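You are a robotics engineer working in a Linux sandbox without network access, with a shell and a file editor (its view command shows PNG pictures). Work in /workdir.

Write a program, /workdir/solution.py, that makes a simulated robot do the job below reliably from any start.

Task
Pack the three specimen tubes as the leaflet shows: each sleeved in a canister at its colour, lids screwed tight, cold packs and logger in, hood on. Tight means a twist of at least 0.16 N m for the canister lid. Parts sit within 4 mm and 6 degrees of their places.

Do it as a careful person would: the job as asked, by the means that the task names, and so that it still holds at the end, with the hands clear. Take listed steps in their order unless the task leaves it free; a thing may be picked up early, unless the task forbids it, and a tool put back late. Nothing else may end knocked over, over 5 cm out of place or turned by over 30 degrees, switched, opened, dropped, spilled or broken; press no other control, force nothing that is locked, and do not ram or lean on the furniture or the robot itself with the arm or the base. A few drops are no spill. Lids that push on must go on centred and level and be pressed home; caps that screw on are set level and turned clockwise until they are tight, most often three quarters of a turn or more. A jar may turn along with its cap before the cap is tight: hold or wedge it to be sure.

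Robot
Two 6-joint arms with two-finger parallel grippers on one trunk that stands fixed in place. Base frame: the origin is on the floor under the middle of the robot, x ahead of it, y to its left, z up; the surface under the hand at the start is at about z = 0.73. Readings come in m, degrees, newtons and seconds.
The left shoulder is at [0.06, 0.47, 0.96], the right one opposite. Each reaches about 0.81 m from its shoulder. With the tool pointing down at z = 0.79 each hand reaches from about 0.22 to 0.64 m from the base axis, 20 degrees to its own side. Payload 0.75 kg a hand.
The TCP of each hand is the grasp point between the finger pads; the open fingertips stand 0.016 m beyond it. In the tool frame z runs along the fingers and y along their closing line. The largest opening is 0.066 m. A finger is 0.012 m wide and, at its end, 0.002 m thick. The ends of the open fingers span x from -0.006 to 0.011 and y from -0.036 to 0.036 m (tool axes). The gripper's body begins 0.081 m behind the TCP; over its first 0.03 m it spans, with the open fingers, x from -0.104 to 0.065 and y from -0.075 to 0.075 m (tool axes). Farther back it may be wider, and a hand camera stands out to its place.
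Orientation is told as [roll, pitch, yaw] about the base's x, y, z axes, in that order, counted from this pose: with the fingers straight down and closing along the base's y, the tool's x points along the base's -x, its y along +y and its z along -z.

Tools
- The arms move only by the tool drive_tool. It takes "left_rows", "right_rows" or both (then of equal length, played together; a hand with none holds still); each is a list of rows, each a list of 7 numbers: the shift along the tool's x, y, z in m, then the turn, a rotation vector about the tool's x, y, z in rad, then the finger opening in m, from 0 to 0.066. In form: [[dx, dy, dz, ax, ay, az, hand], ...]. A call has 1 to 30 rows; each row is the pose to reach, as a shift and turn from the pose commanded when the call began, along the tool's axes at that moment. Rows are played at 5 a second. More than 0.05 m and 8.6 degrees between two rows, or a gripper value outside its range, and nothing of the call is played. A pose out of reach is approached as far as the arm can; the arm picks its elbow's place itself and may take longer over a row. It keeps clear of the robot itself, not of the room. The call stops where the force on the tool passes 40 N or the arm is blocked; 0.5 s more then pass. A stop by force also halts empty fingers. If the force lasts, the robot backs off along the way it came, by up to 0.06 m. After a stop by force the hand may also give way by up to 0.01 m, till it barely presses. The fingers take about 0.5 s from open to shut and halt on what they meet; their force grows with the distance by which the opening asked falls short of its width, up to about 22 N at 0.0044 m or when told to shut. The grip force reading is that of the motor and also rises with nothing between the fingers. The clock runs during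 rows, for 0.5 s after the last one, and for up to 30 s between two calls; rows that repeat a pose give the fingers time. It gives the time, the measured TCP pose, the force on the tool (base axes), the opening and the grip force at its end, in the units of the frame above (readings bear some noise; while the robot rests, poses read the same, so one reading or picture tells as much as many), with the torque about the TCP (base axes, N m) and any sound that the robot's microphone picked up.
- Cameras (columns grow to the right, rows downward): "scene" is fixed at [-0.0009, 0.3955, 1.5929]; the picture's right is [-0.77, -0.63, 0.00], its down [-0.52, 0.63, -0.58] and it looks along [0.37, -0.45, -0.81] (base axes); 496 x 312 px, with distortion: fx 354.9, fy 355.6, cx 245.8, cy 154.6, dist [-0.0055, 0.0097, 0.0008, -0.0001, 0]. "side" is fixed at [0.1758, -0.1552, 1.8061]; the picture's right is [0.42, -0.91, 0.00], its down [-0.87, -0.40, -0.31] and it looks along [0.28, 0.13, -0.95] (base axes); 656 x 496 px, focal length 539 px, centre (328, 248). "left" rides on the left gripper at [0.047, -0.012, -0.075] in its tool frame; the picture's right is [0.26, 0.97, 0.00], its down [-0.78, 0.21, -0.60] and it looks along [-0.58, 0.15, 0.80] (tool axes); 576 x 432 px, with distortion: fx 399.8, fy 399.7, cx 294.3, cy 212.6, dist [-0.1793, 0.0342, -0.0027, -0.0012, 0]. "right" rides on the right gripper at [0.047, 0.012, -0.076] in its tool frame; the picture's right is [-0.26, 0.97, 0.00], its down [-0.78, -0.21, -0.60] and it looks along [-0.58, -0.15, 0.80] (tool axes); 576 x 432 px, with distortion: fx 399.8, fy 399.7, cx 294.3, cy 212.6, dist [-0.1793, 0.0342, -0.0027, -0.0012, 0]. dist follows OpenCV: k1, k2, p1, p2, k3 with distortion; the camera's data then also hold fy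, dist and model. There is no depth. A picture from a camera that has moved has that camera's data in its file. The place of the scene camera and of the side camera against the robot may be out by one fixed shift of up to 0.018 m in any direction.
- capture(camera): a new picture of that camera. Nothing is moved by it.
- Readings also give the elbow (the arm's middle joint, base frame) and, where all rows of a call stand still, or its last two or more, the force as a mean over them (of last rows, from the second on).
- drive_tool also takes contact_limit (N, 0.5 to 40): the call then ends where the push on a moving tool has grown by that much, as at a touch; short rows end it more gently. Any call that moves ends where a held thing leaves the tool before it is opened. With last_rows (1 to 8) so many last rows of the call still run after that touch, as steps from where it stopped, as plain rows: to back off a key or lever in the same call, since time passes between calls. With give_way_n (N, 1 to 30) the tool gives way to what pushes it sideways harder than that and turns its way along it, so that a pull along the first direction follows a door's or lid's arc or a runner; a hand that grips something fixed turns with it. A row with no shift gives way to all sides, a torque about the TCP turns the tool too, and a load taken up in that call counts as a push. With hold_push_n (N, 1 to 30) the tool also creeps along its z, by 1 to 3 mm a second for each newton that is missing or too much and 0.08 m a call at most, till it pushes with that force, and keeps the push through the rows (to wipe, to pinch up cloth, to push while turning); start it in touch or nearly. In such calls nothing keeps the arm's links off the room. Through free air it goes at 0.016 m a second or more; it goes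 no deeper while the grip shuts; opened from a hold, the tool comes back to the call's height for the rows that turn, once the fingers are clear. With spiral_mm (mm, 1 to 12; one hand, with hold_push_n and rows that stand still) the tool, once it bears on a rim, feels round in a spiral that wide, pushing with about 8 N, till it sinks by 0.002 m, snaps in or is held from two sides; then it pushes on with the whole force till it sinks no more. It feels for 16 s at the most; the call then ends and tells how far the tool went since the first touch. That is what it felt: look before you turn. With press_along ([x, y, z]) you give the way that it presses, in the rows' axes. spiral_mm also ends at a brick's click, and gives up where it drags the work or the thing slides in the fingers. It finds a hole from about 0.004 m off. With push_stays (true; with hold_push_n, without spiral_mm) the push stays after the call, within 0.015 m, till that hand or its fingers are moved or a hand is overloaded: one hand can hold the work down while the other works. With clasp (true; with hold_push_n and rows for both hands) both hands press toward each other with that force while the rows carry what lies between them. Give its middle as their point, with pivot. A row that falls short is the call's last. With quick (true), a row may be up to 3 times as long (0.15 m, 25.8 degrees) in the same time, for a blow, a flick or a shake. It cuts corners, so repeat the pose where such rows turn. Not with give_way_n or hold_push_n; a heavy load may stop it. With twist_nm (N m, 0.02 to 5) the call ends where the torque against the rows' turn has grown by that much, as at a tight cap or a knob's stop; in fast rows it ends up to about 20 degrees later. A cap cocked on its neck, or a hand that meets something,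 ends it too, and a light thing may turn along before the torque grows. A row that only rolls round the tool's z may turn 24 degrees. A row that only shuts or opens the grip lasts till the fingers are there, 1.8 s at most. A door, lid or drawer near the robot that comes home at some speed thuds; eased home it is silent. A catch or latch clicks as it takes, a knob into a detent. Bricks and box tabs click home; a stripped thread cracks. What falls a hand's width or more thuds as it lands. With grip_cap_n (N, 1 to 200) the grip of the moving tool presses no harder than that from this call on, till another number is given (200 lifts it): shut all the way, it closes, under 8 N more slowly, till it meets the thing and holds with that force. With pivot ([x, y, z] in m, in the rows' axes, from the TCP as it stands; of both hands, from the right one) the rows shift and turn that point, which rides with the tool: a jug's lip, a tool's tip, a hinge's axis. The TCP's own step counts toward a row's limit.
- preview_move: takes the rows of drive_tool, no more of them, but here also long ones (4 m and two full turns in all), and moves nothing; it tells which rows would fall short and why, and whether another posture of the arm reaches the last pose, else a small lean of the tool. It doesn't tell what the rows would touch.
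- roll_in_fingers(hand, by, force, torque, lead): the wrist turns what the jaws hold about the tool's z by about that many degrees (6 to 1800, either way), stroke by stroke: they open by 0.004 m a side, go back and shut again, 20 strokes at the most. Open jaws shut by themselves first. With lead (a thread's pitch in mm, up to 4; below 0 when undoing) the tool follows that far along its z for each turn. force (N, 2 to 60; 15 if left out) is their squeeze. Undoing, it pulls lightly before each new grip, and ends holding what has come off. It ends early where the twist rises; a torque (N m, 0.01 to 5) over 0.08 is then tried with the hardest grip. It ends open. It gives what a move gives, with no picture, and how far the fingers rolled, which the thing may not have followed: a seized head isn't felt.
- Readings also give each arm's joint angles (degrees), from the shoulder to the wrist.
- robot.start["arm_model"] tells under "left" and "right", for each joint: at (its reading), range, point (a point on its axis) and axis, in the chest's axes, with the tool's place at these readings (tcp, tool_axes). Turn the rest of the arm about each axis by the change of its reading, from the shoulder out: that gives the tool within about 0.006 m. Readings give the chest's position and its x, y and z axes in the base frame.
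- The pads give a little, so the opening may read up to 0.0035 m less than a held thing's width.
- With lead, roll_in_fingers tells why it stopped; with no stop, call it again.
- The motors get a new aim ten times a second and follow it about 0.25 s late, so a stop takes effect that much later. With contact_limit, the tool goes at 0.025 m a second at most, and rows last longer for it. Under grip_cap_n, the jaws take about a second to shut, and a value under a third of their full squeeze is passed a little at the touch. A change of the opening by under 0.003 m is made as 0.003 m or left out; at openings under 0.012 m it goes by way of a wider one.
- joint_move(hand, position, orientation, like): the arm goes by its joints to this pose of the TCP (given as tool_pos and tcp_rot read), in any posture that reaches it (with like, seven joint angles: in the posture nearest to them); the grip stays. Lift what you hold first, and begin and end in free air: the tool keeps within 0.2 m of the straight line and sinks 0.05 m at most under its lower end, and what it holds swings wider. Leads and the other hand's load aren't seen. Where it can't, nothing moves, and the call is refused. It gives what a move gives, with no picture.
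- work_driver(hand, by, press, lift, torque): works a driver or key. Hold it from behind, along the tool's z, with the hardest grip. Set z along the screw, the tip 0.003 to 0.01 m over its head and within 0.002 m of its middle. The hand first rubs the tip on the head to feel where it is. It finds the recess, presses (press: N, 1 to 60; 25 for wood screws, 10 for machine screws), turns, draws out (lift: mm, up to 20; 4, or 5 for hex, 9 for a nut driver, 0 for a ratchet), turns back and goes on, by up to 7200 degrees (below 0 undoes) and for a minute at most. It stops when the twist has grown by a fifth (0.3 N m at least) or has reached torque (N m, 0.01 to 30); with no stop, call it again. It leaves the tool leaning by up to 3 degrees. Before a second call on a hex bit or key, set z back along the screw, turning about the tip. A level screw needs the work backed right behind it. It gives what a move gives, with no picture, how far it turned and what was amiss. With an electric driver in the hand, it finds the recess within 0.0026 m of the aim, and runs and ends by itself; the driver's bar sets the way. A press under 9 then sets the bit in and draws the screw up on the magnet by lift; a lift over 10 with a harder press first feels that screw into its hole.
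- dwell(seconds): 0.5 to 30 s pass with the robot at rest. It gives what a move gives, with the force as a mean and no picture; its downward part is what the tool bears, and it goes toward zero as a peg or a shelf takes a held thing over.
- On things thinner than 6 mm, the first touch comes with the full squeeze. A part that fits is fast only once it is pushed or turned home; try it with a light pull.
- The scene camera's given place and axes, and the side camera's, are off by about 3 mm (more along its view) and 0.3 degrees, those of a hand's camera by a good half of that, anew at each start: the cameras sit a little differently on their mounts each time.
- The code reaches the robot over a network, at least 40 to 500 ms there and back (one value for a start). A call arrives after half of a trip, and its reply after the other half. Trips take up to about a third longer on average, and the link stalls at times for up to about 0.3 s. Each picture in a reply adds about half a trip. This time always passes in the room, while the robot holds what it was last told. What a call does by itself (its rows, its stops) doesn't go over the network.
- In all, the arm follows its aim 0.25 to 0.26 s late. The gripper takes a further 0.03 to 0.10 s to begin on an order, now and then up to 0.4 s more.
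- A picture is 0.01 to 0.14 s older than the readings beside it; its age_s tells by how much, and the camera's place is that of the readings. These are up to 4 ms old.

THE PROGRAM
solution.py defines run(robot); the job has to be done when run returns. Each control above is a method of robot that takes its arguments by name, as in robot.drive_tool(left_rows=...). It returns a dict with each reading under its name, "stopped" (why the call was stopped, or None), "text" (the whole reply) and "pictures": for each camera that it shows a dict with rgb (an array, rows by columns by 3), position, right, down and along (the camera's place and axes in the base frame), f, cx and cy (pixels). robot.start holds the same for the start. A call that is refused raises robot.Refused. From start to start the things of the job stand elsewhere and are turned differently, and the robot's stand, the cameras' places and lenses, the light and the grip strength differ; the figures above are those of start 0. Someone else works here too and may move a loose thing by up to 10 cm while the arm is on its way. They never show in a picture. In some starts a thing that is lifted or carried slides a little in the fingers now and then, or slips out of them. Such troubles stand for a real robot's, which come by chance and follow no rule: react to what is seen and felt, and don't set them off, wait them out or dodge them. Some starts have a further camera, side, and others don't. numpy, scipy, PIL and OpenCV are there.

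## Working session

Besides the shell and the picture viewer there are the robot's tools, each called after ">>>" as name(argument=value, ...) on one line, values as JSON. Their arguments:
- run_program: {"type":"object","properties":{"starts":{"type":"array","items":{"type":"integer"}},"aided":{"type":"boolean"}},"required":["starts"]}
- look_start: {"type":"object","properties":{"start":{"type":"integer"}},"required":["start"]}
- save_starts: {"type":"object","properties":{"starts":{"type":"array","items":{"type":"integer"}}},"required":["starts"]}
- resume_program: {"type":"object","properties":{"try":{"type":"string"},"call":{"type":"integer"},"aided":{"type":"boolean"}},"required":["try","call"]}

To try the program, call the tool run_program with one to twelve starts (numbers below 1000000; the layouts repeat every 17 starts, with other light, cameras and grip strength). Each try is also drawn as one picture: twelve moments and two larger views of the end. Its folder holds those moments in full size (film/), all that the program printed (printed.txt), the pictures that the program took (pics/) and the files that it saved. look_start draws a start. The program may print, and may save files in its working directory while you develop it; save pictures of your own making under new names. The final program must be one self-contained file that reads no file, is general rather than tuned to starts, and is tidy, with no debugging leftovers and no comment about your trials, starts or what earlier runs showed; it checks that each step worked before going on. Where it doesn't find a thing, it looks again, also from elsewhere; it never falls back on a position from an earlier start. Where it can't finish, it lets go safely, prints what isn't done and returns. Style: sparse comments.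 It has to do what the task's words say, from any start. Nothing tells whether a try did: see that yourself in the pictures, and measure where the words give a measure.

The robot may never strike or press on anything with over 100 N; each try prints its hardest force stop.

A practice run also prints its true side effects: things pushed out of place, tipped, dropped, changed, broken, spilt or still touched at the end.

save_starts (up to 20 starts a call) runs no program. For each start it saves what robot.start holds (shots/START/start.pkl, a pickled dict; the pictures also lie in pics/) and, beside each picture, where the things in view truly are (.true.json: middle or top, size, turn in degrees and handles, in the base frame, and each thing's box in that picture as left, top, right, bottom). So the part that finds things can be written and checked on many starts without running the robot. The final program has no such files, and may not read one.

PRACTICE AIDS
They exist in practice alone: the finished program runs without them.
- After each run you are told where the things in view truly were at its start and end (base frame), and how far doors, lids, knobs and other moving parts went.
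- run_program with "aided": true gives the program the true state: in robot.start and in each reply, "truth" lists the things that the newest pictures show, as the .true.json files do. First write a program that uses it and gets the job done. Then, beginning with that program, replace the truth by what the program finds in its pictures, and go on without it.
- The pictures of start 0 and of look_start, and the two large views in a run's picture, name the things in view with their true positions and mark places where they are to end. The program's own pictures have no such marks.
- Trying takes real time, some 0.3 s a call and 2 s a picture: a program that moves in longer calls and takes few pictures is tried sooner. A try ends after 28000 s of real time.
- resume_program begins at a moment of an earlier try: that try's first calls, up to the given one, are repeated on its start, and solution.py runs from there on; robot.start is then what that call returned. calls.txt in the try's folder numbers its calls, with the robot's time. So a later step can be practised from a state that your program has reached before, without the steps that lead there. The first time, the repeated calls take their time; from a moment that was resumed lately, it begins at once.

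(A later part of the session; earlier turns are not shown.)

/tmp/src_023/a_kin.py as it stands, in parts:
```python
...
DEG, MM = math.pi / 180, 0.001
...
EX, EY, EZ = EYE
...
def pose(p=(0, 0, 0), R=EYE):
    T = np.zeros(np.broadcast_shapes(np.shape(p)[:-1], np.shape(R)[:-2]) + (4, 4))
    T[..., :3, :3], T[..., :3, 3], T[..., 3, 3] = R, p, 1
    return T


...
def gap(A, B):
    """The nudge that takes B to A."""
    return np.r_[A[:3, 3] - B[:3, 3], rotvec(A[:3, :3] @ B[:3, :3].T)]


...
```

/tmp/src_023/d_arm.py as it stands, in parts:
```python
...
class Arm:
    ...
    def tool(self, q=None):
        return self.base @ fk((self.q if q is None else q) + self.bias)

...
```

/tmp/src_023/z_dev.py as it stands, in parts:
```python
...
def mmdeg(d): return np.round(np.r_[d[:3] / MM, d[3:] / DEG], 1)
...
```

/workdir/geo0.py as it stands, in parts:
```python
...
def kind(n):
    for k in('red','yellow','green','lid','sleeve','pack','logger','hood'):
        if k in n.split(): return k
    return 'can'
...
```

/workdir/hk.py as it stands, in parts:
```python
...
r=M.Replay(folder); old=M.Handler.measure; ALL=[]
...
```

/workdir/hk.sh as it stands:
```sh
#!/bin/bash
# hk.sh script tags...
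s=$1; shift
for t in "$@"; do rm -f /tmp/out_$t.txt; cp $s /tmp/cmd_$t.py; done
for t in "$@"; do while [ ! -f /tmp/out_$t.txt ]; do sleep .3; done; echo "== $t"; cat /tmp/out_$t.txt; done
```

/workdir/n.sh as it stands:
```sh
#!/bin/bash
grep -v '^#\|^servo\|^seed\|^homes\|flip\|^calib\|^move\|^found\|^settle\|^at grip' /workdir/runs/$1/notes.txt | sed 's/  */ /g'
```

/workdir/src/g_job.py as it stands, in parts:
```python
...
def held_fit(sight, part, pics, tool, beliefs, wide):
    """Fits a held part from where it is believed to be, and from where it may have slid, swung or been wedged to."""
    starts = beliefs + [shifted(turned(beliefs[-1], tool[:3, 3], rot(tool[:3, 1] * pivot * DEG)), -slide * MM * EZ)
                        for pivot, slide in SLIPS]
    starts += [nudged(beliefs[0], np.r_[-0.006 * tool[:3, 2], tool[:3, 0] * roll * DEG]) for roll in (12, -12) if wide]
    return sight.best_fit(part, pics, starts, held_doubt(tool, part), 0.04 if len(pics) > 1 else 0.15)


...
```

View /tmp/o_709.png

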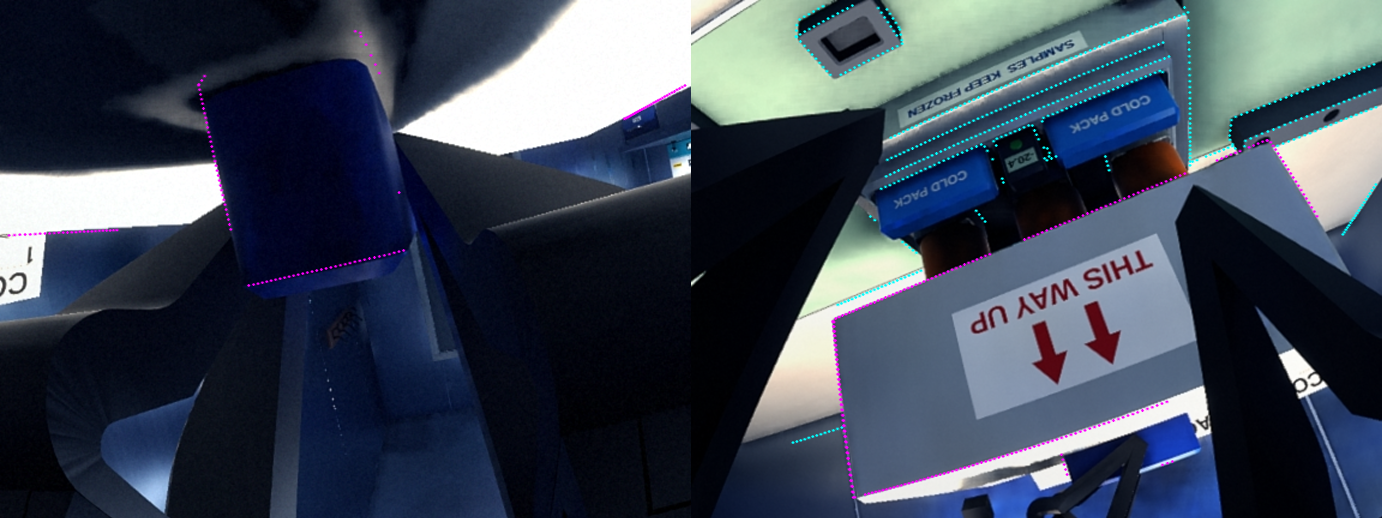

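View /tmp/o_601.png

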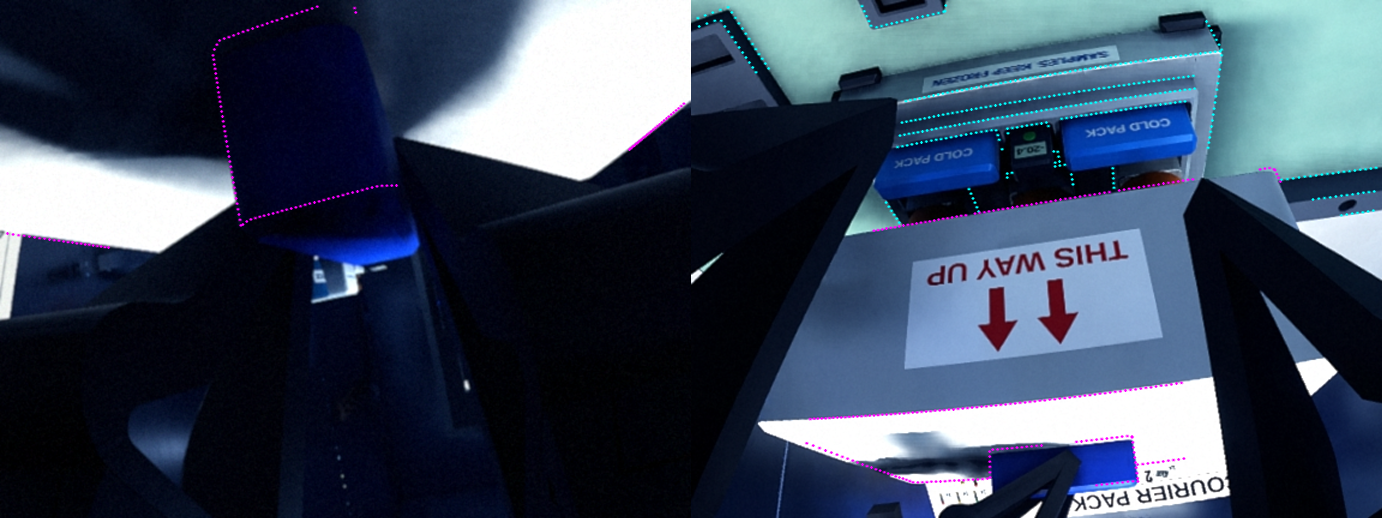

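```bash
cd /workdir && export OMP_NUM_THREADS=1 && cat > /tmp/b.py <<'EOF'
part=arm.part; S=P.sight; T0=part.T; tool=arm.tool(); s='#%d own sure %s'%(r.i,pics[0].sure); res={}
for name,ps in (('both',pics),('watch',pics[1:])):
    part.T=T0
    m=held_fit(S,part,ps,tool,[T0],False); res[name]=part.T
    s+=' | %s %.2f %d'%(name,m,part.seen)
foot=lambda T: T@pose(-part.kind.half*EZ)
print(s,'watch-both at foot',mmdeg(gap(foot(res['watch']),foot(res['both']))),'eye',(pics[1].T[:3,3]/MM).round())
part.T=T0
EOF
nxt(){ echo go > /tmp/cmd_$1.py; sleep 2; for i in $(seq 100); do [ -f /tmp/ready_$1 ] && return 0; pgrep -f "hk.py runs/023_start$1" >/dev/null || return 1; sleep 1; done; return 1; }
for t in 84 80; do ( while true; do ./hk.sh /tmp/b.py $t | grep -v ==; nxt $t || break; done > /tmp/res_$t.txt ) & done; wait; tail -n 20 /tmp/res_84.txt /tmp/res_80.txt; sed -n '/STEP hood/,$p' runs/023_start80/notes.txt | grep -v "^servo\|^#\|^move\|^settle" | sed 's/  */ /g' | cut -c1-130
```

```text
==> /tmp/res_84.txt <==
#709 own sure False | both 0.56 391 | watch 0.72 236 watch-both at foot [ 2.  -1.4 -0.9 -0.8 -0.1 -1.9] eye [-305.   26.  270.]
#714 own sure False | both 0.55 377 | watch 0.69 219 watch-both at foot [ 1.8 -1.2 -0.6 -0.8 -0.2 -1.7] eye [-305.   27.  269.]
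#735 own sure False | both 0.56 381 | watch 0.71 225 watch-both at foot [ 2.  -1.2 -0.3 -0.7 -0.3 -1.8] eye [-305.   27.  270.]
#755 own sure False | both 0.53 379 | watch 0.69 221 watch-both at foot [ 2.1 -1.3 -0.2 -0.6 -0.4 -1.5] eye [-305.   27.  270.]
#761 own sure False | both 0.53 393 | watch 0.69 223 watch-both at foot [ 1.8 -1.2 -0.8 -0.6  0.  -1.4] eye [-305.   27.  270.]
#778 own sure False | both 0.54 391 | watch 0.70 222 watch-both at foot [ 1.8 -1.1 -0.2 -0.6 -0.3 -1.5] eye [-305.   27.  270.]
#820 own sure False | both 0.54 392 | watch 0.72 251 watch-both at foot [ 1.1 -1.2 -1.6 -1.   0.3 -1.7] eye [-276.   29.  304.]
#823 own sure False | both 0.55 398 | watch 0.72 250 watch-both at foot [ 0.5 -0.4 -0.  -0.4 -0.1 -0.6] eye [-276.   29.  304.]

==> /tmp/res_80.txt <==
#601 own sure False | both 0.48 399 | watch 0.63 249 watch-both at foot [ 1.3 -1.8 -0.7 -0.8  0.  -1.5] eye [-277.   30.  301.]
#606 own sure False | both 0.51 371 | watch 0.65 231 watch-both at foot [ 0.3 -1.3  2.2 -0.5 -1.2 -0.9] eye [-277.   30.  301.]
#627 own sure False | both 0.50 372 | watch 0.66 229 watch-both at foot [ 0.2 -1.   1.7 -0.4 -0.9 -0.8] eye [-277.   29.  302.]
#650 own sure False | both 0.49 392 | watch 0.65 240 watch-both at foot [-0.2 -0.9  2.3 -0.3 -1.1 -0.5] eye [-277.   29.  302.]
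#656 own sure False | both 0.49 375 | watch 0.66 227 watch-both at foot [-0.1 -0.8  2.  -0.4 -1.  -0.6] eye [-277.   29.  302.]
STEP hood on
plan hood 2.5 goal
pick hood right 0.7 167 [ 0.8 0. 0.3 0.1 0.3 -0.3] (40.9 -294.5 71.2 | yaw 89.8 tilt 0.5) tilt 48
at grip [ 0.1 -0.4 0.6 0. -0.1 -0.3] [-1. -0.2 -0.7]
grasp hood 19.2
measure hood 1 0.37 147 [-0.6 -2.9 1.3 0.3 -0.6 -0.6] (40.9 -298.5 92.5 | yaw 88.9 tilt 1.2)
plan hood 0.9 held goal
put hood right 2 (0.0 0.0 107.0 | yaw 90.0 tilt 0.0) rise 0 tilt 48
measure hood 2 0.48 399 [-0.5 0.1 0.2 0.1 -0.8 1.4] (0.1 -0.2 210.4 | yaw 91.3 tilt 0.7)
 down to 2 miss [-2.17 -3.03 -6.41] [6.2 3.8 2.5] None
measure hood 2 0.51 371 [-0.2 0.8 -0.3 0.1 0.6 1.2] (-0.3 -0.1 212.5 | yaw 90.9 tilt 0.8)
 down to 2 miss [-1.47 -4.84 -7.74] [1.6 0.9 0.3] None
 down to 2 miss [-0.27 -4.58 -8.18] [-1.4 -1.4 0.6] None
 down to 2 miss [-2.48 -3.76 -7.99] [1.3 1. 1.6] None
 down to 2 miss [-2.31 -4.32 -7.91] [0.3 0.1 0.2] None
 down to 2 miss [-0.92 -4.88 -8.03] [4. 2.4 3. ] None
measure hood 2 0.5 372 [-0. -0.2 0.1 0.1 -0.1 0.3] (0.3 -0.8 215.4 | yaw 89.9 tilt 0.3)
 down to 2 miss [-1.33 -2.72 -8.83] [-5.4 -3.7 -0.4] None
 down to 2 miss [-2.14 -2.75 -9.1 ] [-6.6 -5.9 -1.2] None
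 down to 2 miss [-2.73 -4.43 -8.08] [6.1 4.2 2.3] None
 down to 2 miss [-1.22 -4.47 -8.01] [-1.5 -0.4 0.7] None
 down to 2 miss [-0.94 -4.89 -8.59] [4.4 2.6 3. ] None
SETBACK the hood does not go in 
plan hood 0.9 held goal
put hood right 2 (0.0 0.0 107.0 | yaw 90.0 tilt 0.0) rise 0 tilt 48
measure hood 2 0.49 392 [-0. 0.2 -0.1 -0.2 0.3 0. ] (0.7 -0.5 212.4 | yaw 90.0 tilt 0.2)
 down to 2 miss [-1.21 -3.52 -7.69] [-3.1 -2.2 0.6] None
measure hood 2 0.49 375 [-0.1 -0.1 0.1 -0. -0.1 -0.1] (1.0 -0.2 218.7 | yaw 89.9 tilt 0.8)
 down to 2 miss [-0.46 -1.49 -2.41] [-0.3 0.6 -1. ] None
 down to 0 miss [-0.77 -1.58 -0.46] [-1.1 0. -2.4] None
left hood 0.66 433 [ 0.7 0.3 -0.1 0.4 -0.8 -0.3]
```

```bash
cd /workdir && grep -n "orient lid\|found lid\|inspect lid\|SETBACK\|plan lid\|measure lid\|pick lid" runs/023_start82/notes.txt | sed 's/  */ /g' | cut -c1-170 | head -70; sed -n '/def lettering/,/def stencil/p' src/e_see.py; ./n.sh 023_start88 | grep -B12 -A22 "held thing left" | cut -c1-160
```

```text
125:found lid (-135.1 289.8 33.0 | yaw -1.0 tilt 0.1) 0.61
126:orient lid (-135.1 289.8 33.0 | yaw -1.0 tilt 0.1) [0. 0.] [ 0. -1.89]
127:found lid (-179.3 163.1 33.1 | yaw -0.9 tilt 0.1) 0.52
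128:orient lid (-179.3 163.1 33.1 | yaw -0.9 tilt 0.1) [0. 0.] [ 0. -1.08]
129:found lid (-138.5 435.9 31.1 | yaw -0.3 tilt 15.4) 0.5
130:orient lid (-138.5 435.9 31.1 | yaw -0.3 tilt 15.4) [0. 0.] [ 0. -0.65]
649:plan lid 0.5 goal
657:pick lid right 0.67 138 [ 1.2 0.5 -0.5 0.3 0.2 0. ] (-178.1 163.6 32.6 | yaw -0.9 tilt 0.4) tilt 28
665:measure lid 1 0.5 196 [ 0.1 0.5 0.5 -1.1 0.5 -0. ] (-177.4 164.2 52.8 | yaw -1.0 tilt 0.6)
666:orient lid (-177.4 164.2 52.8 | yaw -1.0 tilt 0.6) [ 0. -1.08] [ 0. -1.47]
667:plan lid 0.3 held goal
678:measure lid 2 0.59 272 [-0.7 -0.6 0.5 -0. 0.3 -0.1] (-0.2 -78.3 163.5 | yaw -29.8 tilt 0.1)
679:orient lid (-0.2 -78.3 163.5 | yaw -29.8 tilt 0.1) [ 0. -1.47] [ 0. -1.07]
761:plan lid 1.3 goal
766:pick lid left 0.75 134 [ 0.3 -0.1 -1. 0.4 -0.1 -0. ] (-134.8 289.7 32.0 | yaw -1.1 tilt 0.5) tilt 28
774:measure lid 1 0.54 189 [ 0.3 0.3 0.3 -0.6 1.2 0.1] (-133.6 287.4 53.6 | yaw -1.3 tilt 1.0)
775:orient lid (-133.6 287.4 53.6 | yaw -1.3 tilt 1.0) [ 0. -1.89] [ 0. -1.67]
776:plan lid 0.3 held goal
792:measure lid 2 0.67 255 [ 0. -0.4 -0.4 0.2 0.1 0. ] (1.0 -1.0 166.0 | yaw -59.8 tilt 0.1)
793:orient lid (1.0 -1.0 166.0 | yaw -59.8 tilt 0.1) [ 0. -1.67] [ 0. -2.18]
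899:plan lid 0.2 goal
905:pick lid left 0.72 117 [ 0.7 -0.4 -1. -0.6 0.1 -0.7] (-137.8 435.5 30.1 | yaw -1.0 tilt 16.0) tilt 5
913:measure lid 1 0.65 214 [ 0.2 0.5 -0.3 0.7 -0.2 0. ] (-139.7 436.1 49.6 | yaw -1.2 tilt 15.5)
914:orient lid (-139.7 436.1 49.6 | yaw -1.2 tilt 15.5) [ 0. -0.65] [0. 0.03]
915:SETBACK the lid is the other way round 
917:plan lid 6.1 held meet
928:measure lid 2 0.47 475 [ 0.6 1.6 1. 0.3 -0.7 0.5] (-199.3 75.5 240.6 | yaw -64.6 tilt 90.5)
929:orient lid (-199.3 75.5 240.6 | yaw -64.6 tilt 90.5) [ 0. -0.03] [0.56 1.1 ]
930:SETBACK the lid is the other way round 
932:plan lid 0.1 held goal
945:measure lid 2 0.52 279 [ 0.8 1.1 -1.4 -0.2 0.2 -0. ] (2.5 79.0 164.7 | yaw -89.9 tilt 0.7)
946:orient lid (2.5 79.0 164.7 | yaw -89.9 tilt 0.7) [ 0. -0.54] [ 0. -0.68]
1133:SETBACK stopped in row 11 (right hand): the force on the tool passed its limit at 40 N (the readings are from after the stop); the commanded pose is now the measured
1139:SETBACK the left hand is off its course 
    def lettering(self, part, T, pic):
        """Evidence that a cold pack's top is where a pose has it: the white letters below it make a band less blue."""
        side = np.sign(T[:3, 1] @ (pic.T[:3, 3] - T[:3, 3]))
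        pts = apply(T, grid(np.arange(-25, 26, 2), [9 * side], np.arange(8, 29, 2)) * MM).reshape(26, 11, 3)
        seen = self.in_sight(part, pic, pts, side * T[:3, 1]).all(1)
        if seen.sum() < 10:
            return 0.0
        red = np.log(pic.sample(pic.project(pts))[seen, :, 0] + 20).mean(0)
        ridge = max(red[k] - max(red[:k].min(), red[k + 1:].min()) for k in range(3, 9))
        return np.clip((ridge - 0.06) / 0.05, -0.5, 1.5)

    def turn_about(self, part, pics):
        """Turns a part about if its opening, display or letters prove to be elsewhere; returns whether it did."""
        sign = {LOGGER: self.glow, PACK: self.lettering}.get(part.kind, self.hollowness)
        odds = part.odds + [sum(sign(part, T, pic) for pic in pics) for T in part.T @ FLIPS[:len(part.odds)]]
        best = int(odds.argmax()) if len(odds) else 0
        if len(odds): note('orient', part.kind.name, show(part.T), part.odds, odds)  #dev
        part.T = part.T @ FLIPS[best]
        part.odds = np.maximum(odds[np.arange(len(odds)) ^ best] - odds.max(initial=-np.inf), -3.5)
        return best > 0

    def read_labels(self, pics):
        """The colours of the labels beside the three pockets."""
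        def match(labels):
            spots = [grid(LABEL_X + vec(-3, 0, 3), y + vec(-10, 0, 10), [TRAY_TOP]) * MM for _, y in POCKETS]
            return sum(np.sum(pic.within(uv) * likeness(tone(pic.sample(uv)), tone(vec(*COLOURS[name]))))
                       for name, spot in zip(labels, spots) for pic in pics for uv in [pic.project(spot[None])])
        labels = max(itertools.permutations(COLOURS), key=match)
        self.tray.shape = tray_shape(labels)
        return labels

    def judge_tilted(self, kind, T, pics):
        """As judge, but a part at the mat's edge may also lean outward."""
        found = [self.judge(kind, T, pics)]
        top = T[:3, 3] + kind.height(T) * EZ
        for outward in (EX, -EX, EY, -EY):
            if kind is not HOOD and ground(top - 0.05 * outward) > ground(top + 0.01 * outward) == 0:
                leant = turned(shifted(T, (0.004 - ground(top)) * EZ), top, rot(np.cross(EZ, outward) * 13 * DEG))
                found += [self.judge(kind, leant @ pose(R=rz(yaw * DEG)), pics)
                          for yaw in ((0, 30, 60) if kind is CANISTER and T[2, 2] > 0.5 else (0,))]
        return max(found, key=lambda j: j[0])

    def stencil(self, kind, up):
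measure cold pack 2 0.61 204 [-1.4 -1. 1.9 -1.4 2.1 1.6] (-174.9 115.0 241.7 | yaw 50.8 tilt 0.9)
orient cold pack (-174.9 115.0 241.7 | yaw 50.8 tilt 0.9) [ 0. -3.5] [ 1.5 -4. ]
plan cold pack 1.9 held goal
put cold pack left 2 (-57.0 63.0 61.0 | yaw 90.0 tilt 0.0) rise 4 tilt 40
measure cold pack 2 0.66 170 [ 0.5 2.4 -0.4 -0.5 -0.9 -1.4] (-58.6 65.7 105.1 | yaw 88.3 tilt 1.0)
orient cold pack (-58.6 65.7 105.1 | yaw 88.3 tilt 1.0) [ 0. -3.5] [ 1.5 -4. ]
 down to 22 miss [ 0.09 -0.48 0.94] [ 2.3 -1.6 1. ] None
 down to 4 miss [ 0.62 -0.37 1.48] [ 2.1 -2.5 0. ] None
left cold pack 0.7 129 [-0.4 0.4 0.4 -0.4 -0.7 -0.6]
plan cold pack 6.0 goal
pick cold pack right 0.64 64 [ 0.3 -0.3 -0. 0.2 -0. -0. ] (-96.5 -343.4 44.9 | yaw -90.1 tilt 0.2) tilt 28
grasp cold pack 17.2
SETBACK stopped in row 7 (right hand): the held thing left the tool; the commanded pose is now the measured one 
lose cold pack (-97.4 -343.6 72.2 | yaw -90.2 tilt 0.3)
below cold pack [np.float64(0.58), np.float64(0.59), np.float64(0.48)]
plan cold pack 6.4 goal
pick cold pack right 0.7 65 [ 0.7 0.8 0.3 0.3 0.1 -0.4] (-96.1 -226.2 45.2 | yaw -90.5 tilt 0.4) tilt 28
grasp cold pack 17.2
measure cold pack 1 0.32 69 [-0. -0.7 -0.5 -0.1 0.2 0.1] (-97.1 -227.3 72.5 | yaw -90.0 tilt 0.5)
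plan cold pack 3.0 held goal
put cold pack right 2 (57.0 63.0 77.0 | yaw -90.0 tilt 0.0) rise 20 tilt 28
measure cold pack 2 0.57 149 [ 0.2 -0.2 -0.5 -0.2 -0.4 -0.2] (56.8 62.7 108.8 | yaw -90.3 tilt 0.6)
orient cold pack (56.8 62.7 108.8 | yaw -90.3 tilt 0.6) [ 0. -2.7] [ 1.5 -2.7]
 down to 22 miss [-1.38 0.41 -4.86] [-6.9 -4.9 -1.4] None
 down to 20 miss [-1.77 -1.31 -6.8 ] [-3.4 -1.6 -0.8] None
measure cold pack 2 0.53 144 [-0.3 0.1 -0.1 0.3 0.2 0. ] (56.7 62.2 101.1 | yaw -90.2 tilt 0.4)
orient cold pack (56.7 62.2 101.1 | yaw -90.2 tilt 0.4) [ 0. -3.5] [ 0. -3.5]
 down to 22 miss [-1.36 -0.49 -5.65] [-7.2 -4.3 -0.3] None
 down to 20 miss [0.08 0.13 1.71] [ 6.3 3. -1.6] None
left cold pack 0.68 65 [-0.1 0.1 -0.7 -0.1 0. 0.5]
plan cold pack 3.3 goal
pick cold pack right 0.69 50 [ 0.4 -0.5 0. 0. -0. 0.6] (-152.2 -227.3 45.0 | yaw -89.3 tilt 0.1) tilt 7
grasp cold pack 17.2
measure cold pack 1 0.64 44 [-0.4 0.1 -0.3 0.2 0. -0.2] (-154.1 -227.6 72.9 | yaw -89.8 tilt 0.3)
orient cold pack (-154.1 -227.6 72.9 | yaw -89.8 tilt 0.3) [ 0. -1.2] [ 0. -1.2]
```

```bash
cd /workdir && ls && wc -l src/*.py solution.py && diff -r src /tmp/src_023 && echo same
```

```text
G.json
__pycache__
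a.txt
b.txt
build.py
cal1.pkl
cal1.py
cal2.py
cal3.py
cal4.py
cal5.py
case9.pkl
cs.py
dev.py
dry.py
ed.py
ev.py
fake.py
fe.py
fz.py
geo0.py
gl.py
gl2.py
gl3.py
gl4.py
gl5.py
gl6.py
gl_018_start37.pkl
gl_018_start38.pkl
h.py
hd.py
hd2.py
hd3.py
hk.py
hk.sh
hot.py
kin.pkl
lg.py
mkx.py
mont.py
mv.py
n.sh
n2.sh
o.png
old_a_kin.py
old_b_shape.py
pics
probe.py
pv.py
q.py
q10.py
q11.py
q12.py
q13.py
q2.py
q3.py
q4.py
q5.py
q6.py
q7.py
q8.py
q9.py
rg.py
rn.py
rp.py
ru.py
ru2.py
ru3.py
ru4.py
ru5.py
runs
s28.pkl
shots
sl.py
snap.py
solution.py
src
start0
sv.pkl
sv.py
sv2.py
sv3.py
t.py
t2.py
t3.py
tlib.py
tr.py
up.py
v
wg.py
wh.py
x1.py
x10.py
x2.py
x3.py
x4.py
x5.py
x6.py
x7.py
x8.py
x9.py
xr.py
z2.py
   194 src/a_kin.py
   309 src/b_shape.py
   187 src/c_model.py
   255 src/d_arm.py
   574 src/e_see.py
   509 src/f_plan.py
   740 src/g_job.py
    63 src/z_dev.py
  2833 solution.py
  5664 total
same
```

```bash
cd /workdir && sed -n 1,420p src/g_job.py
```

```text
# ---------------------------------------------------------------- looking about and moving

SIDES = (np.array([[-0.22, 0.15], [0.12, 0.49]]), np.array([[-0.25, -0.53], [0.08, -0.05]]))
NEEDED = {LID: 3, CANISTER: 3, SLEEVE: 3, **{kind: 1 for kind in TUBES.values()}, HOOD: 1, PACK: 4, LOGGER: 1}


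def from_direction(direction, distance):
    """A taste for views along a direction and from a distance."""
    return lambda views, far, q: 6 * between(views, unit(direction)) ** 2 + ((far - distance) / 0.1) ** 2


def check(stopped):
    if stopped:
        raise Setback(stopped)


class Scout:
    """Moves the arms through free air and finds the parts."""

    def __init__(self, robot):
        world, score = find_bench(Picture(robot.start['pictures']['scene']))
        note('bench', show(world), round(score, 2))  #dev
        self.arms = self.left, self.right = [Arm(robot, name, world) for name in ('left', 'right')]
        self.left.other, self.right.other = self.right, self.left
        self.sight = Sight()
        self.planner = Planner(self.sight, self.arms)
        self.missing, self.misgrips, self.jams = [], 0, 0

    def move(self, arm, goal, margin=0.02):
        """Goes to joint angles through free air; the other arm makes way, or leaves a margin free round the goal."""
        if np.isnan(goal).any():
            raise Setback(f'out of the {arm.name} arm\'s reach')
        for to_park in (arm.other, arm, arm.other, None):
            if self.travel(arm, goal, margin):
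                return
            if to_park and self.travel(to_park, to_park.home) and to_park is not arm:
                margin = min(margin, 0.02)
        raise Setback(f'no free way for the {arm.name} arm')

    def travel(self, arm, goal, margin=0.02):
        """Goes to joint angles if the way is free."""
        if norm(goal - arm.q) > (0.03 if goal is arm.home else 0):
            arm.regain_track()
            rows = self.planner.route(arm, goal, margin)
            if rows is None:
                return False
            note('move', arm.name, len(rows), goal / DEG)  #dev
            check(arm.play(rows, free=True))
        return True

    def park(self, arm):
        self.move(arm, arm.home)

    def view(self, arm, target, taste):
        q = next(self.planner.vantages(arm, target, taste), None)
        if q is None:
            raise Setback(f'no view for the {arm.name} hand')
        if not arm.part:
            arm.opening = FULL_OPEN
        self.move(arm, q)
        return self.sight.look(arm)

    def calibrate(self, arm):
        """Looks at the tray with the wrist in several postures."""
        pics = []
        for q4, q5, q6 in ((0, 80, 50), (35, 70, 10), (-25, 60, 100), (0, 100, -10), (20, 90, 80), (-30, 80, 30)):
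            wrist = vec(q4 * -arm.side, q5, q6 * -arm.side) * DEG

            def taste(views, far, q):
                return (2 * between(views, -EZ) ** 2 + ((far - 0.28) / 0.1) ** 2
                        + 2 * norm((q[..., 3:] - wrist) * (1, 1.5, 0.8)) ** 2)

            pics.append(self.view(arm, vec(-0.02, 0.03 * arm.side, 0.05), taste))
            note('calibrate', arm.name, pics[-1].sure, round(pics[-1].support, 2), arm.q / DEG)  #dev
            if sum(pic.sure for pic in pics) == 4:
                return [pic for pic in pics if pic.sure]
        raise Setback(f'the {arm.name} camera does not find the tray')

    def scan(self, box, slant=vec(0, 0, 0), arm=None):
        """Pictures from above that between them show all of an area."""
        cells = grid(*(np.linspace(a, b, int((b - a) / 0.03) + 2) for a, b in box.T), [0.04])
        around = cells[:, None] + grid((-0.025, 0.025), (-0.025, 0.025), [0])
        near = norm(cells[:, None] - cells) < 0.1
        need, pics = np.ones(len(cells)), []
        while len(pics) < 7 and (near @ need).max() > (2.5 if pics else 0):
            k = (near @ need * need).argmax()
            target = np.average(cells, 0, near[k] * need)
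            hand = arm or (self.left if target[1] > 0 else self.right)
            pic = self.view(hand, target, from_direction(slant - EZ, 0.35))
            eye = pic.T[:3, 3]
            hidden = trace(pic.screens, eye, unit(around.reshape(-1, 3) - eye))[2].reshape(-1, 4) >= 0
            need[(pic.within(pic.project(around)) & ~hidden).all(1)] = 0
            need[near[k]] *= 0.7
            pics.append(pic)
        return pics

    def lack(self, kind):
        return NEEDED[kind] - sum(part.kind is kind for part in self.sight.parts)

    def hunt(self, kinds, pics, box=ZONE, tumbled=True):
        """Adds and returns lacking parts: first those in their racks, then standing, lying and tumbled ones."""
        sight, found = self.sight, []
        stages = [lambda kind: sight.hunt_at_home(kind, self.lack(kind), pics),
                  lambda kind: sight.hunt(kind, self.lack(kind), pics, kind.ups[:1], box),
                  lambda kind: sight.hunt(kind, self.lack(kind), pics, kind.ups[1:], box),
                  lambda kind: sight.hunt_tumbled(kind, pics, box) if tumbled and kind is not HOOD else []]
        for stage, kind in itertools.product(stages, kinds):
            for part in stage(kind) if self.lack(kind) else ():
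                note('found', kind.name, show(part.T), round(part.merit, 2))  #dev
                sight.turn_about(part, pics)
                found.append(part)
        return found

    def survey(self):
        """Calibrates both arms and finds what there is; returns the colours of the pockets."""
        self.park(self.left)
        of_tray, pics = [], []
        for arm, side in ((self.right, SIDES[1]), (self.left, SIDES[0])):
            of_tray += self.calibrate(arm)
            pics += self.scan(side, arm=arm)
            self.park(arm)
        labels = self.sight.read_labels(of_tray)
        self.hunt(NEEDED, pics, tumbled=False)
        self.search()
        self.planner.unseen = []
        return labels

    def search(self):
        """Looks for lacking parts all over the bench, from several directions."""
        halves = np.clip(ZONE, (-1, -0.02), (1, 1)), np.clip(ZONE, (-1, -1), (1, 0.02))
        for slant, half in itertools.product((vec(0, 0, 0), vec(0.3, 0, 0), vec(-0.1, 0.3, 0)), halves):
            lacking = [kind for kind in NEEDED if self.lack(kind)]
            if lacking:
                note('search', [kind.name for kind in lacking], half.ravel())  #dev
                self.hunt(lacking, self.scan(half, slant), half + [[-0.03], [0.03]], tumbled=slant.any())

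    def lose(self, part):
        note('lose', part.kind.name, show(part.T))  #dev
        self.sight.parts.remove(part)
        self.missing.append(part)

    def lose_near(self, arm):
        """Has the loose parts that an arm may have pushed looked for again."""
        spheres = arm.spheres(arm.q, arm.width)
        for part in [p for p in self.sight.parts if not p.placed and not p.holder]:
            if clearance(*spheres, [part]) < 0.03:
                self.lose(part)

    def views_of(self, target, slant=vec(0, 0.35, 0), distance=0.25):
        """Close pictures of a place from two directions."""
        arm = self.left if target[1] > 0 else self.right
        return [self.view(arm, target, from_direction(vec(0.15, 0, -1) + way, distance)) for way in (-slant, slant)]

    def inspect(self, part):
        """Makes sure of how a part lies from close by; one on its side is seen from its ends or from its sides."""
        kind, pics = part.kind, []
        for _ in range(2):
            axis = part.T[:3, 2]
            slant = axis * (1, 1, 0) if kind.round else 0.7 * np.cross(axis, EZ)
            pics += self.views_of(part.at, slant) if abs(axis[2]) < 0.7 else self.views_of(part.at)
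            self.sight.parts.remove(part)
            part = self.sight.reconsider(part, pics)
            note('inspect', kind.name, part and (show(part.T), round(part.merit, 2)))  #dev
            if not part:
                return
            self.sight.turn_about(part, pics)
            if np.all(part.odds[1:] < -0.5) and abs(axis @ part.T[:3, 2]) > 0.8:
                break
        part.vague = False

    def find_again(self):
        """Looks for the lost parts: below where they were last, round about, and then everywhere."""
        while self.missing:
            lost = max(self.missing, key=lambda part: part.kind is HOOD)
            box = np.clip(lost.at[:2] + [[-0.12], [0.12]], *ZONE)
            extra = 0.12 if lost.kind is HOOD else 0.0
            self.planner.unseen = [Body(slab(*(box.T + (-extra, extra)) / MM, 0, 135 if extra else 100, SLATE))]
            try:
                if self.lack(lost.kind):
                    below = np.r_[lost.at[:2], min(lost.at[2], ground(lost.at) + 0.03)]
                    pics = self.views_of(below, distance=0.25 + extra)
                    found = self.sight.hunt_below(lost, pics)
                    if self.lack(lost.kind) >= sum(part.kind is lost.kind for part in self.missing):
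                        found += self.hunt([lost.kind], pics + self.scan(box), box + [[-0.03], [0.03]])
                    if not found and len(self.missing) == 1:
                        self.search()
            finally:
                self.planner.unseen = []
            self.missing.remove(lost)


# ---------------------------------------------------------------- handling the parts

SQUEEZE = {SLEEVE: 10}
ELBOW_ROOM = 0.09
SLIPS = ((0, 7), (10, 0), (-10, 0), (0, 14), (20, 4), (-20, 4), (0, 21), (33, 4), (-33, 4))
SEATED = covariance((1, 1, 3), 1.5)
NUDGED = covariance((0.8, 0.8, 0.2), (0.15, 0.15, 0.4))
SLEEVE_SEAT, TUBE_SEAT, LID_SET, LID_TIGHT = 28, 34, 81.8, 76.5
THREAD_TURN, TWIST, LID_OPENING = 720 * DEG, 0.25, 0.062


def held_doubt(tool, part):
    """How a part may sit in the fingers: it slides along the pads and pivots between them."""
    R = tool[:3, :3]
    J = np.hstack([np.vstack([R, 0 * R]), twists(R.T, tool[:3, 3], part.at)])
    return J @ covariance((2.5, 1.2, 2.5), (1.2, 4, 1.5)) @ J.T


def held_fit(sight, part, pics, tool, beliefs, wide):
    """Fits a held part from where it is believed to be, and from where it may have slid, swung or been wedged to."""
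    starts = beliefs + [shifted(turned(beliefs[-1], tool[:3, 3], rot(tool[:3, 1] * pivot * DEG)), -slide * MM * EZ)
                        for pivot, slide in SLIPS]
    starts += [nudged(beliefs[0], np.r_[-0.006 * tool[:3, 2], tool[:3, 0] * roll * DEG]) for roll in (12, -12) if wide]
    return sight.best_fit(part, pics, starts, held_doubt(tool, part), 0.04 if len(pics) > 1 else 0.15)


def seat(place, kind, floor, R=EYE):
    return pose(vec(*place, floor) * MM + kind.half * EZ, R)


class Handler(Scout):
    """Picks parts up, passes them on and puts them in."""

    def grasp(self, arm, part, way):
        """Shuts the fingers and checks that the part is between them."""
        arm.set_fingers(0, SQUEEZE.get(part.kind, 200))
        note('grasp', part.kind.name, round(arm.width / MM, 1))  #dev
        if not -0.005 < arm.width - way.width < 0.003:
            arm.set_fingers(way.opening)
            return False
        tool = arm.tool()
        part.T = shifted(part.T, tool[:3, 1] * (tool[:3, 1] @ (tool[:3, 3] - part.at)))
        arm.take(part)
        return True

    def measure(self, arm, pics):
        """Finds from pictures how the part sits in the hand; returns how far its foot was from where it was thought."""
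        part, tool = arm.part, arm.tool()
        before = part.T
        beliefs = [before] if arm.hold is arm.first_hold else [before, tool @ arm.first_hold]
        merit = held_fit(self.sight, part, pics, tool, beliefs, arm.width > WIDE)
        note('measure', part.kind.name, len(pics), round(merit, 2), part.seen, mmdeg(gap(part.T, before)), show(part.T))  #dev
        if merit < (0.2 if len(pics) > 1 else 0.45):
            part.T = before
        flipped = merit > 0.35 and self.sight.turn_about(part, pics)
        arm.take(part)
        if flipped:
            arm.first_hold = arm.hold
            raise Setback(f'the {part.kind.name} is the other way round')
        if merit < (0.28 if len(pics) > 1 else 0.19) and part.seen > 60 and part.kind is not HOOD and self.misgrips < 2:
            self.misgrips += 1
            self.set_down(arm)
            raise Setback(f'the {part.kind.name} did not sit in the fingers as it should')
        return norm(apply(part.T - before, -part.kind.half * EZ))

    def straddle(self, arm, part, T):
        """Comes down round a part as wide as the fingers open: one goes first and pushes it clear of the other.

        The one that is nearer to the table's edge leads if it can.
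        """
        found = []
        for outward in (T[:3, 1], -T[:3, 1]):
            tip = apply(T, FINGERTIP) + FULL_OPEN / 2 * outward
            rolled = shifted(turned(T, tip, rot(unit(np.cross(EZ, outward)) * 8.5 * DEG)), 0.001 * EZ)
            poses = [shifted(rolled, d) for d in (0.004 * outward + 0.016 * EZ, 0.004 * outward, -0.0015 * outward)]
            poses += [shifted(T, d) for d in (-0.004 * outward, -0.004 * (outward + EZ))]
            path = arm.trail(poses, 0.005)
            if arm.reaches(path):
                room = clearance(*arm.spheres(arm.solve(np.array(poses[:3])), FULL_OPEN),
                                 [p for p in self.sight.parts if p is not part] + RACKS, 0.006).min()
                found.append((over((0.006 - room) / 0.002) + np.clip(tip[0] / MM - TABLE_FRONT, 0, 100) / 20, path))
        note('straddle', [round(float(f[0]), 1) for f in found])  #dev
        if not found:
            raise Setback(f'no room for the {arm.name} hand at the {part.kind.name}')
        check(arm.play(min(found, key=lambda f: f[0])[1]))
        return arm.miss(T, FINGERTIP)[2] > -0.002

    def pick(self, part, way):
        arm, planned = way.arm, part.T
        arm.opening = way.opening
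        back = self.planner.way_back(arm, way.T @ way.grip, way.opening, part)
        self.move(arm, arm.solve(back), ELBOW_ROOM)
        pic = self.sight.look(arm)
        merit = self.sight.merit(part, [pic], SHIFTED)
        note('pick', part.kind.name, arm.name, round(merit, 2), part.seen, mmdeg(gap(part.T, planned)), show(part.T), 'tilt', round(between((way.T @ way.grip)[:3, 2], -EZ) / DEG))  #dev
        if merit < 0.25:
            part.T = planned
        if part.seen > 20 and (merit < 0.25 or self.sight.has_slid(part, pic)):
            self.lose(part)
            raise Setback(f'the {part.kind.name} is no longer where it was')
        for other in self.sight.gone(pic):
            self.lose(other)
        if self.missing:
            raise Setback('something has been moved')
        T = part.T @ inv(planned) @ way.T @ way.grip
        if way.width < WIDE:
            check(arm.glide(T, 0.01, free=True))
            around = True
        else:
            around = self.straddle(arm, part, T)
        note('at grip', mmdeg(gap(arm.tool(), T)), arm.force)  #dev
        if not (around and self.grasp(arm, part, way)):
            self.lose(part)
            self.lose_near(arm)
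            arm.glide(back)
            raise Setback(f'missed the {part.kind.name}')
        check(arm.glide(shifted(arm.tool(), (way.goal.depth + HOVER) * EZ), 0.01))
        self.measure(arm, [self.sight.look(arm)])

    def hand_over(self, part, way):
        giver, taker = way.arm.other, way.arm
        self.move(giver, giver.solve(way.T @ inv(giver.hold)), 0.04)
        taker.opening = way.opening
        self.move(taker, taker.solve(backed(part.T @ way.grip, 0.06)), 0.004)
        self.measure(giver, [self.sight.look(taker), self.sight.look(giver)])
        back = taker.tool()
        check(taker.glide(part.T @ way.grip, 0.008, free=True))
        if not self.grasp(taker, part, way):
            taker.glide(back)
            raise Setback(f'missed the {part.kind.name} in the other hand')
        hold = giver.hold
        stopped = self.leave_to_other(giver)
        if stopped and not self.still_holds(taker):
            taker.give_up()
            taker.set_fingers(way.opening)
            part.T = giver.tool() @ hold
            giver.take(part)
        check(stopped)
        self.measure(taker, [self.sight.look(taker), self.sight.look(giver)])

    def leave_to_other(self, giver):
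        """Opens and backs off a part that the other hand holds; a wedged one is freed on that hand's side first."""
        part, wide = giver.part, giver.width > WIDE
        giver.give_up()
        giver.set_fingers(giver.width + 0.014)
        start, stopped = giver.tool(), None
        if wide and abs(start[:3, 2] @ part.T[:3, 2]) > 0.1:
            near = start[:3, 1] * np.sign(start[:3, 1] @ (giver.other.tool()[:3, 3] - part.at))
            start = turned(start, part.at - FULL_OPEN / 2 * near, rot(np.cross(start[:3, 2], near) * 14 * DEG))
            stopped = giver.glide(start, 0.005)
            note('  unwedge', giver.force, giver.other.force, giver.other.width, stopped)  #dev
        for length in (0.06, 0.075, 0.09):
            stopped = stopped or giver.glide(backed(start, length))
            room = clearance(apply(giver.tool(), finger_points(giver.width)), 0.0, [part])
            note('  gave', round(room / MM), giver.force)  #dev
            if room > 0.006:
                break
        return stopped

    def still_holds(self, arm):
        arm.set_fingers(0, SQUEEZE.get(arm.part.kind, 200))
        return arm.width > 0.008

    def post_watcher(self, arm, target, postures):
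        """Brings the other hand's camera to where it sees target from the side; False if it can't get there."""
        closing = unit(arm.tool()[:3, 1] * (1, 1, 0))
        watcher, distance = arm.other, 0.14 + 1.3 * arm.part.shape.radius

        def taste(views, far, q):
            across = 1 - (unit(views * (1, 1, 0)) @ closing) ** 2
            return 8 * (between(views, -EZ) - 55 * DEG) ** 2 + 1.2 * across + ((far - distance) / 0.1) ** 2

        watcher.opening = FULL_OPEN
        bodies = [body for q in postures for body in arm.bodies(q)]
        return any(self.travel(watcher, q) for q in self.planner.vantages(watcher, target, taste, bodies))

    def put(self, part, way):
        """Lowers the part into its place under the eyes of both hands, and lets go."""
        arm, goal, kind = way.arm, way.goal, part.kind

        def tool_at(height, aside=0):
            """The tool's pose with the part so high above its seat."""
            shift = (height - way.rise) * goal.way_out(way.T) + goal.drift(kind) + aside
            return shifted(way.T, shift) @ inv(arm.hold)

        def sinks(height, aside=0):
            stopped = arm.glide(tool_at(height, aside), 0.005)
            short = arm.miss(tool_at(height, aside), apply(arm.hold, -kind.half * EZ))
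            note('  down to', round(height / MM), 'miss', short / MM, arm.force, stopped)  #dev
            if stopped and 'left the tool' in stopped:
                raise Setback(stopped)
            return not stopped and short[2] > -0.006

        def enters(aside):
            check(arm.settle(tool_at(goal.snug + 0.006, aside), apply(arm.hold, -kind.half * EZ)))
            return sinks(max(way.rise, goal.snug - 0.013), aside)

        hover, watched = goal.depth + HOVER, False
        if goal.inside:
            self.move(arm, arm.solve(tool_at(hover)), 0.03)
            postures = [arm.q, arm.solve(tool_at(way.rise)), arm.solve(backed(tool_at(way.rise), 0.04))]
            watched = self.post_watcher(arm, goal.mouth(kind) + 0.015 * EZ, postures)
        if not watched:
            self.move(arm, arm.solve(tool_at(hover)), ELBOW_ROOM)
        eyes = [arm, arm.other] if watched else [arm]
        note('put', kind.name, arm.name, len(eyes), show(way.T), 'rise', round(way.rise / MM), 'tilt', round(between(tool_at(0)[:3, 2], -EZ) / DEG))  #dev
        for attempt in range(3):
            for _ in range(3):
                pics = [self.sight.look(eye) for eye in eyes]
                if goal.inside in self.sight.parts:
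                    self.sight.follow(goal.inside, pics, NUDGED)
                    note('  inside', show(goal.inside.T))  #dev
                if self.measure(arm, pics) < 0.003:
                    break
                check(arm.glide(tool_at(hover), free=True))
            around = 0.0018 * rz((np.arange(4) * 90 + 45 * attempt) * DEG)[:, :, 0]
            if any(enters(aside) for aside in [0, *around[:4 * attempt]]):
                if way.rise >= goal.snug - 0.013 or sinks(way.rise):
                    break
            check(arm.glide(tool_at(hover)))
            arm.regain_track()
        else:
            self.jams += 1
            if self.jams % 2 == 0 and (kind.stands or kind is HOOD):
                self.set_down(arm)
            raise Setback(f'the {kind.name} does not go in')
        part.goal = goal
```

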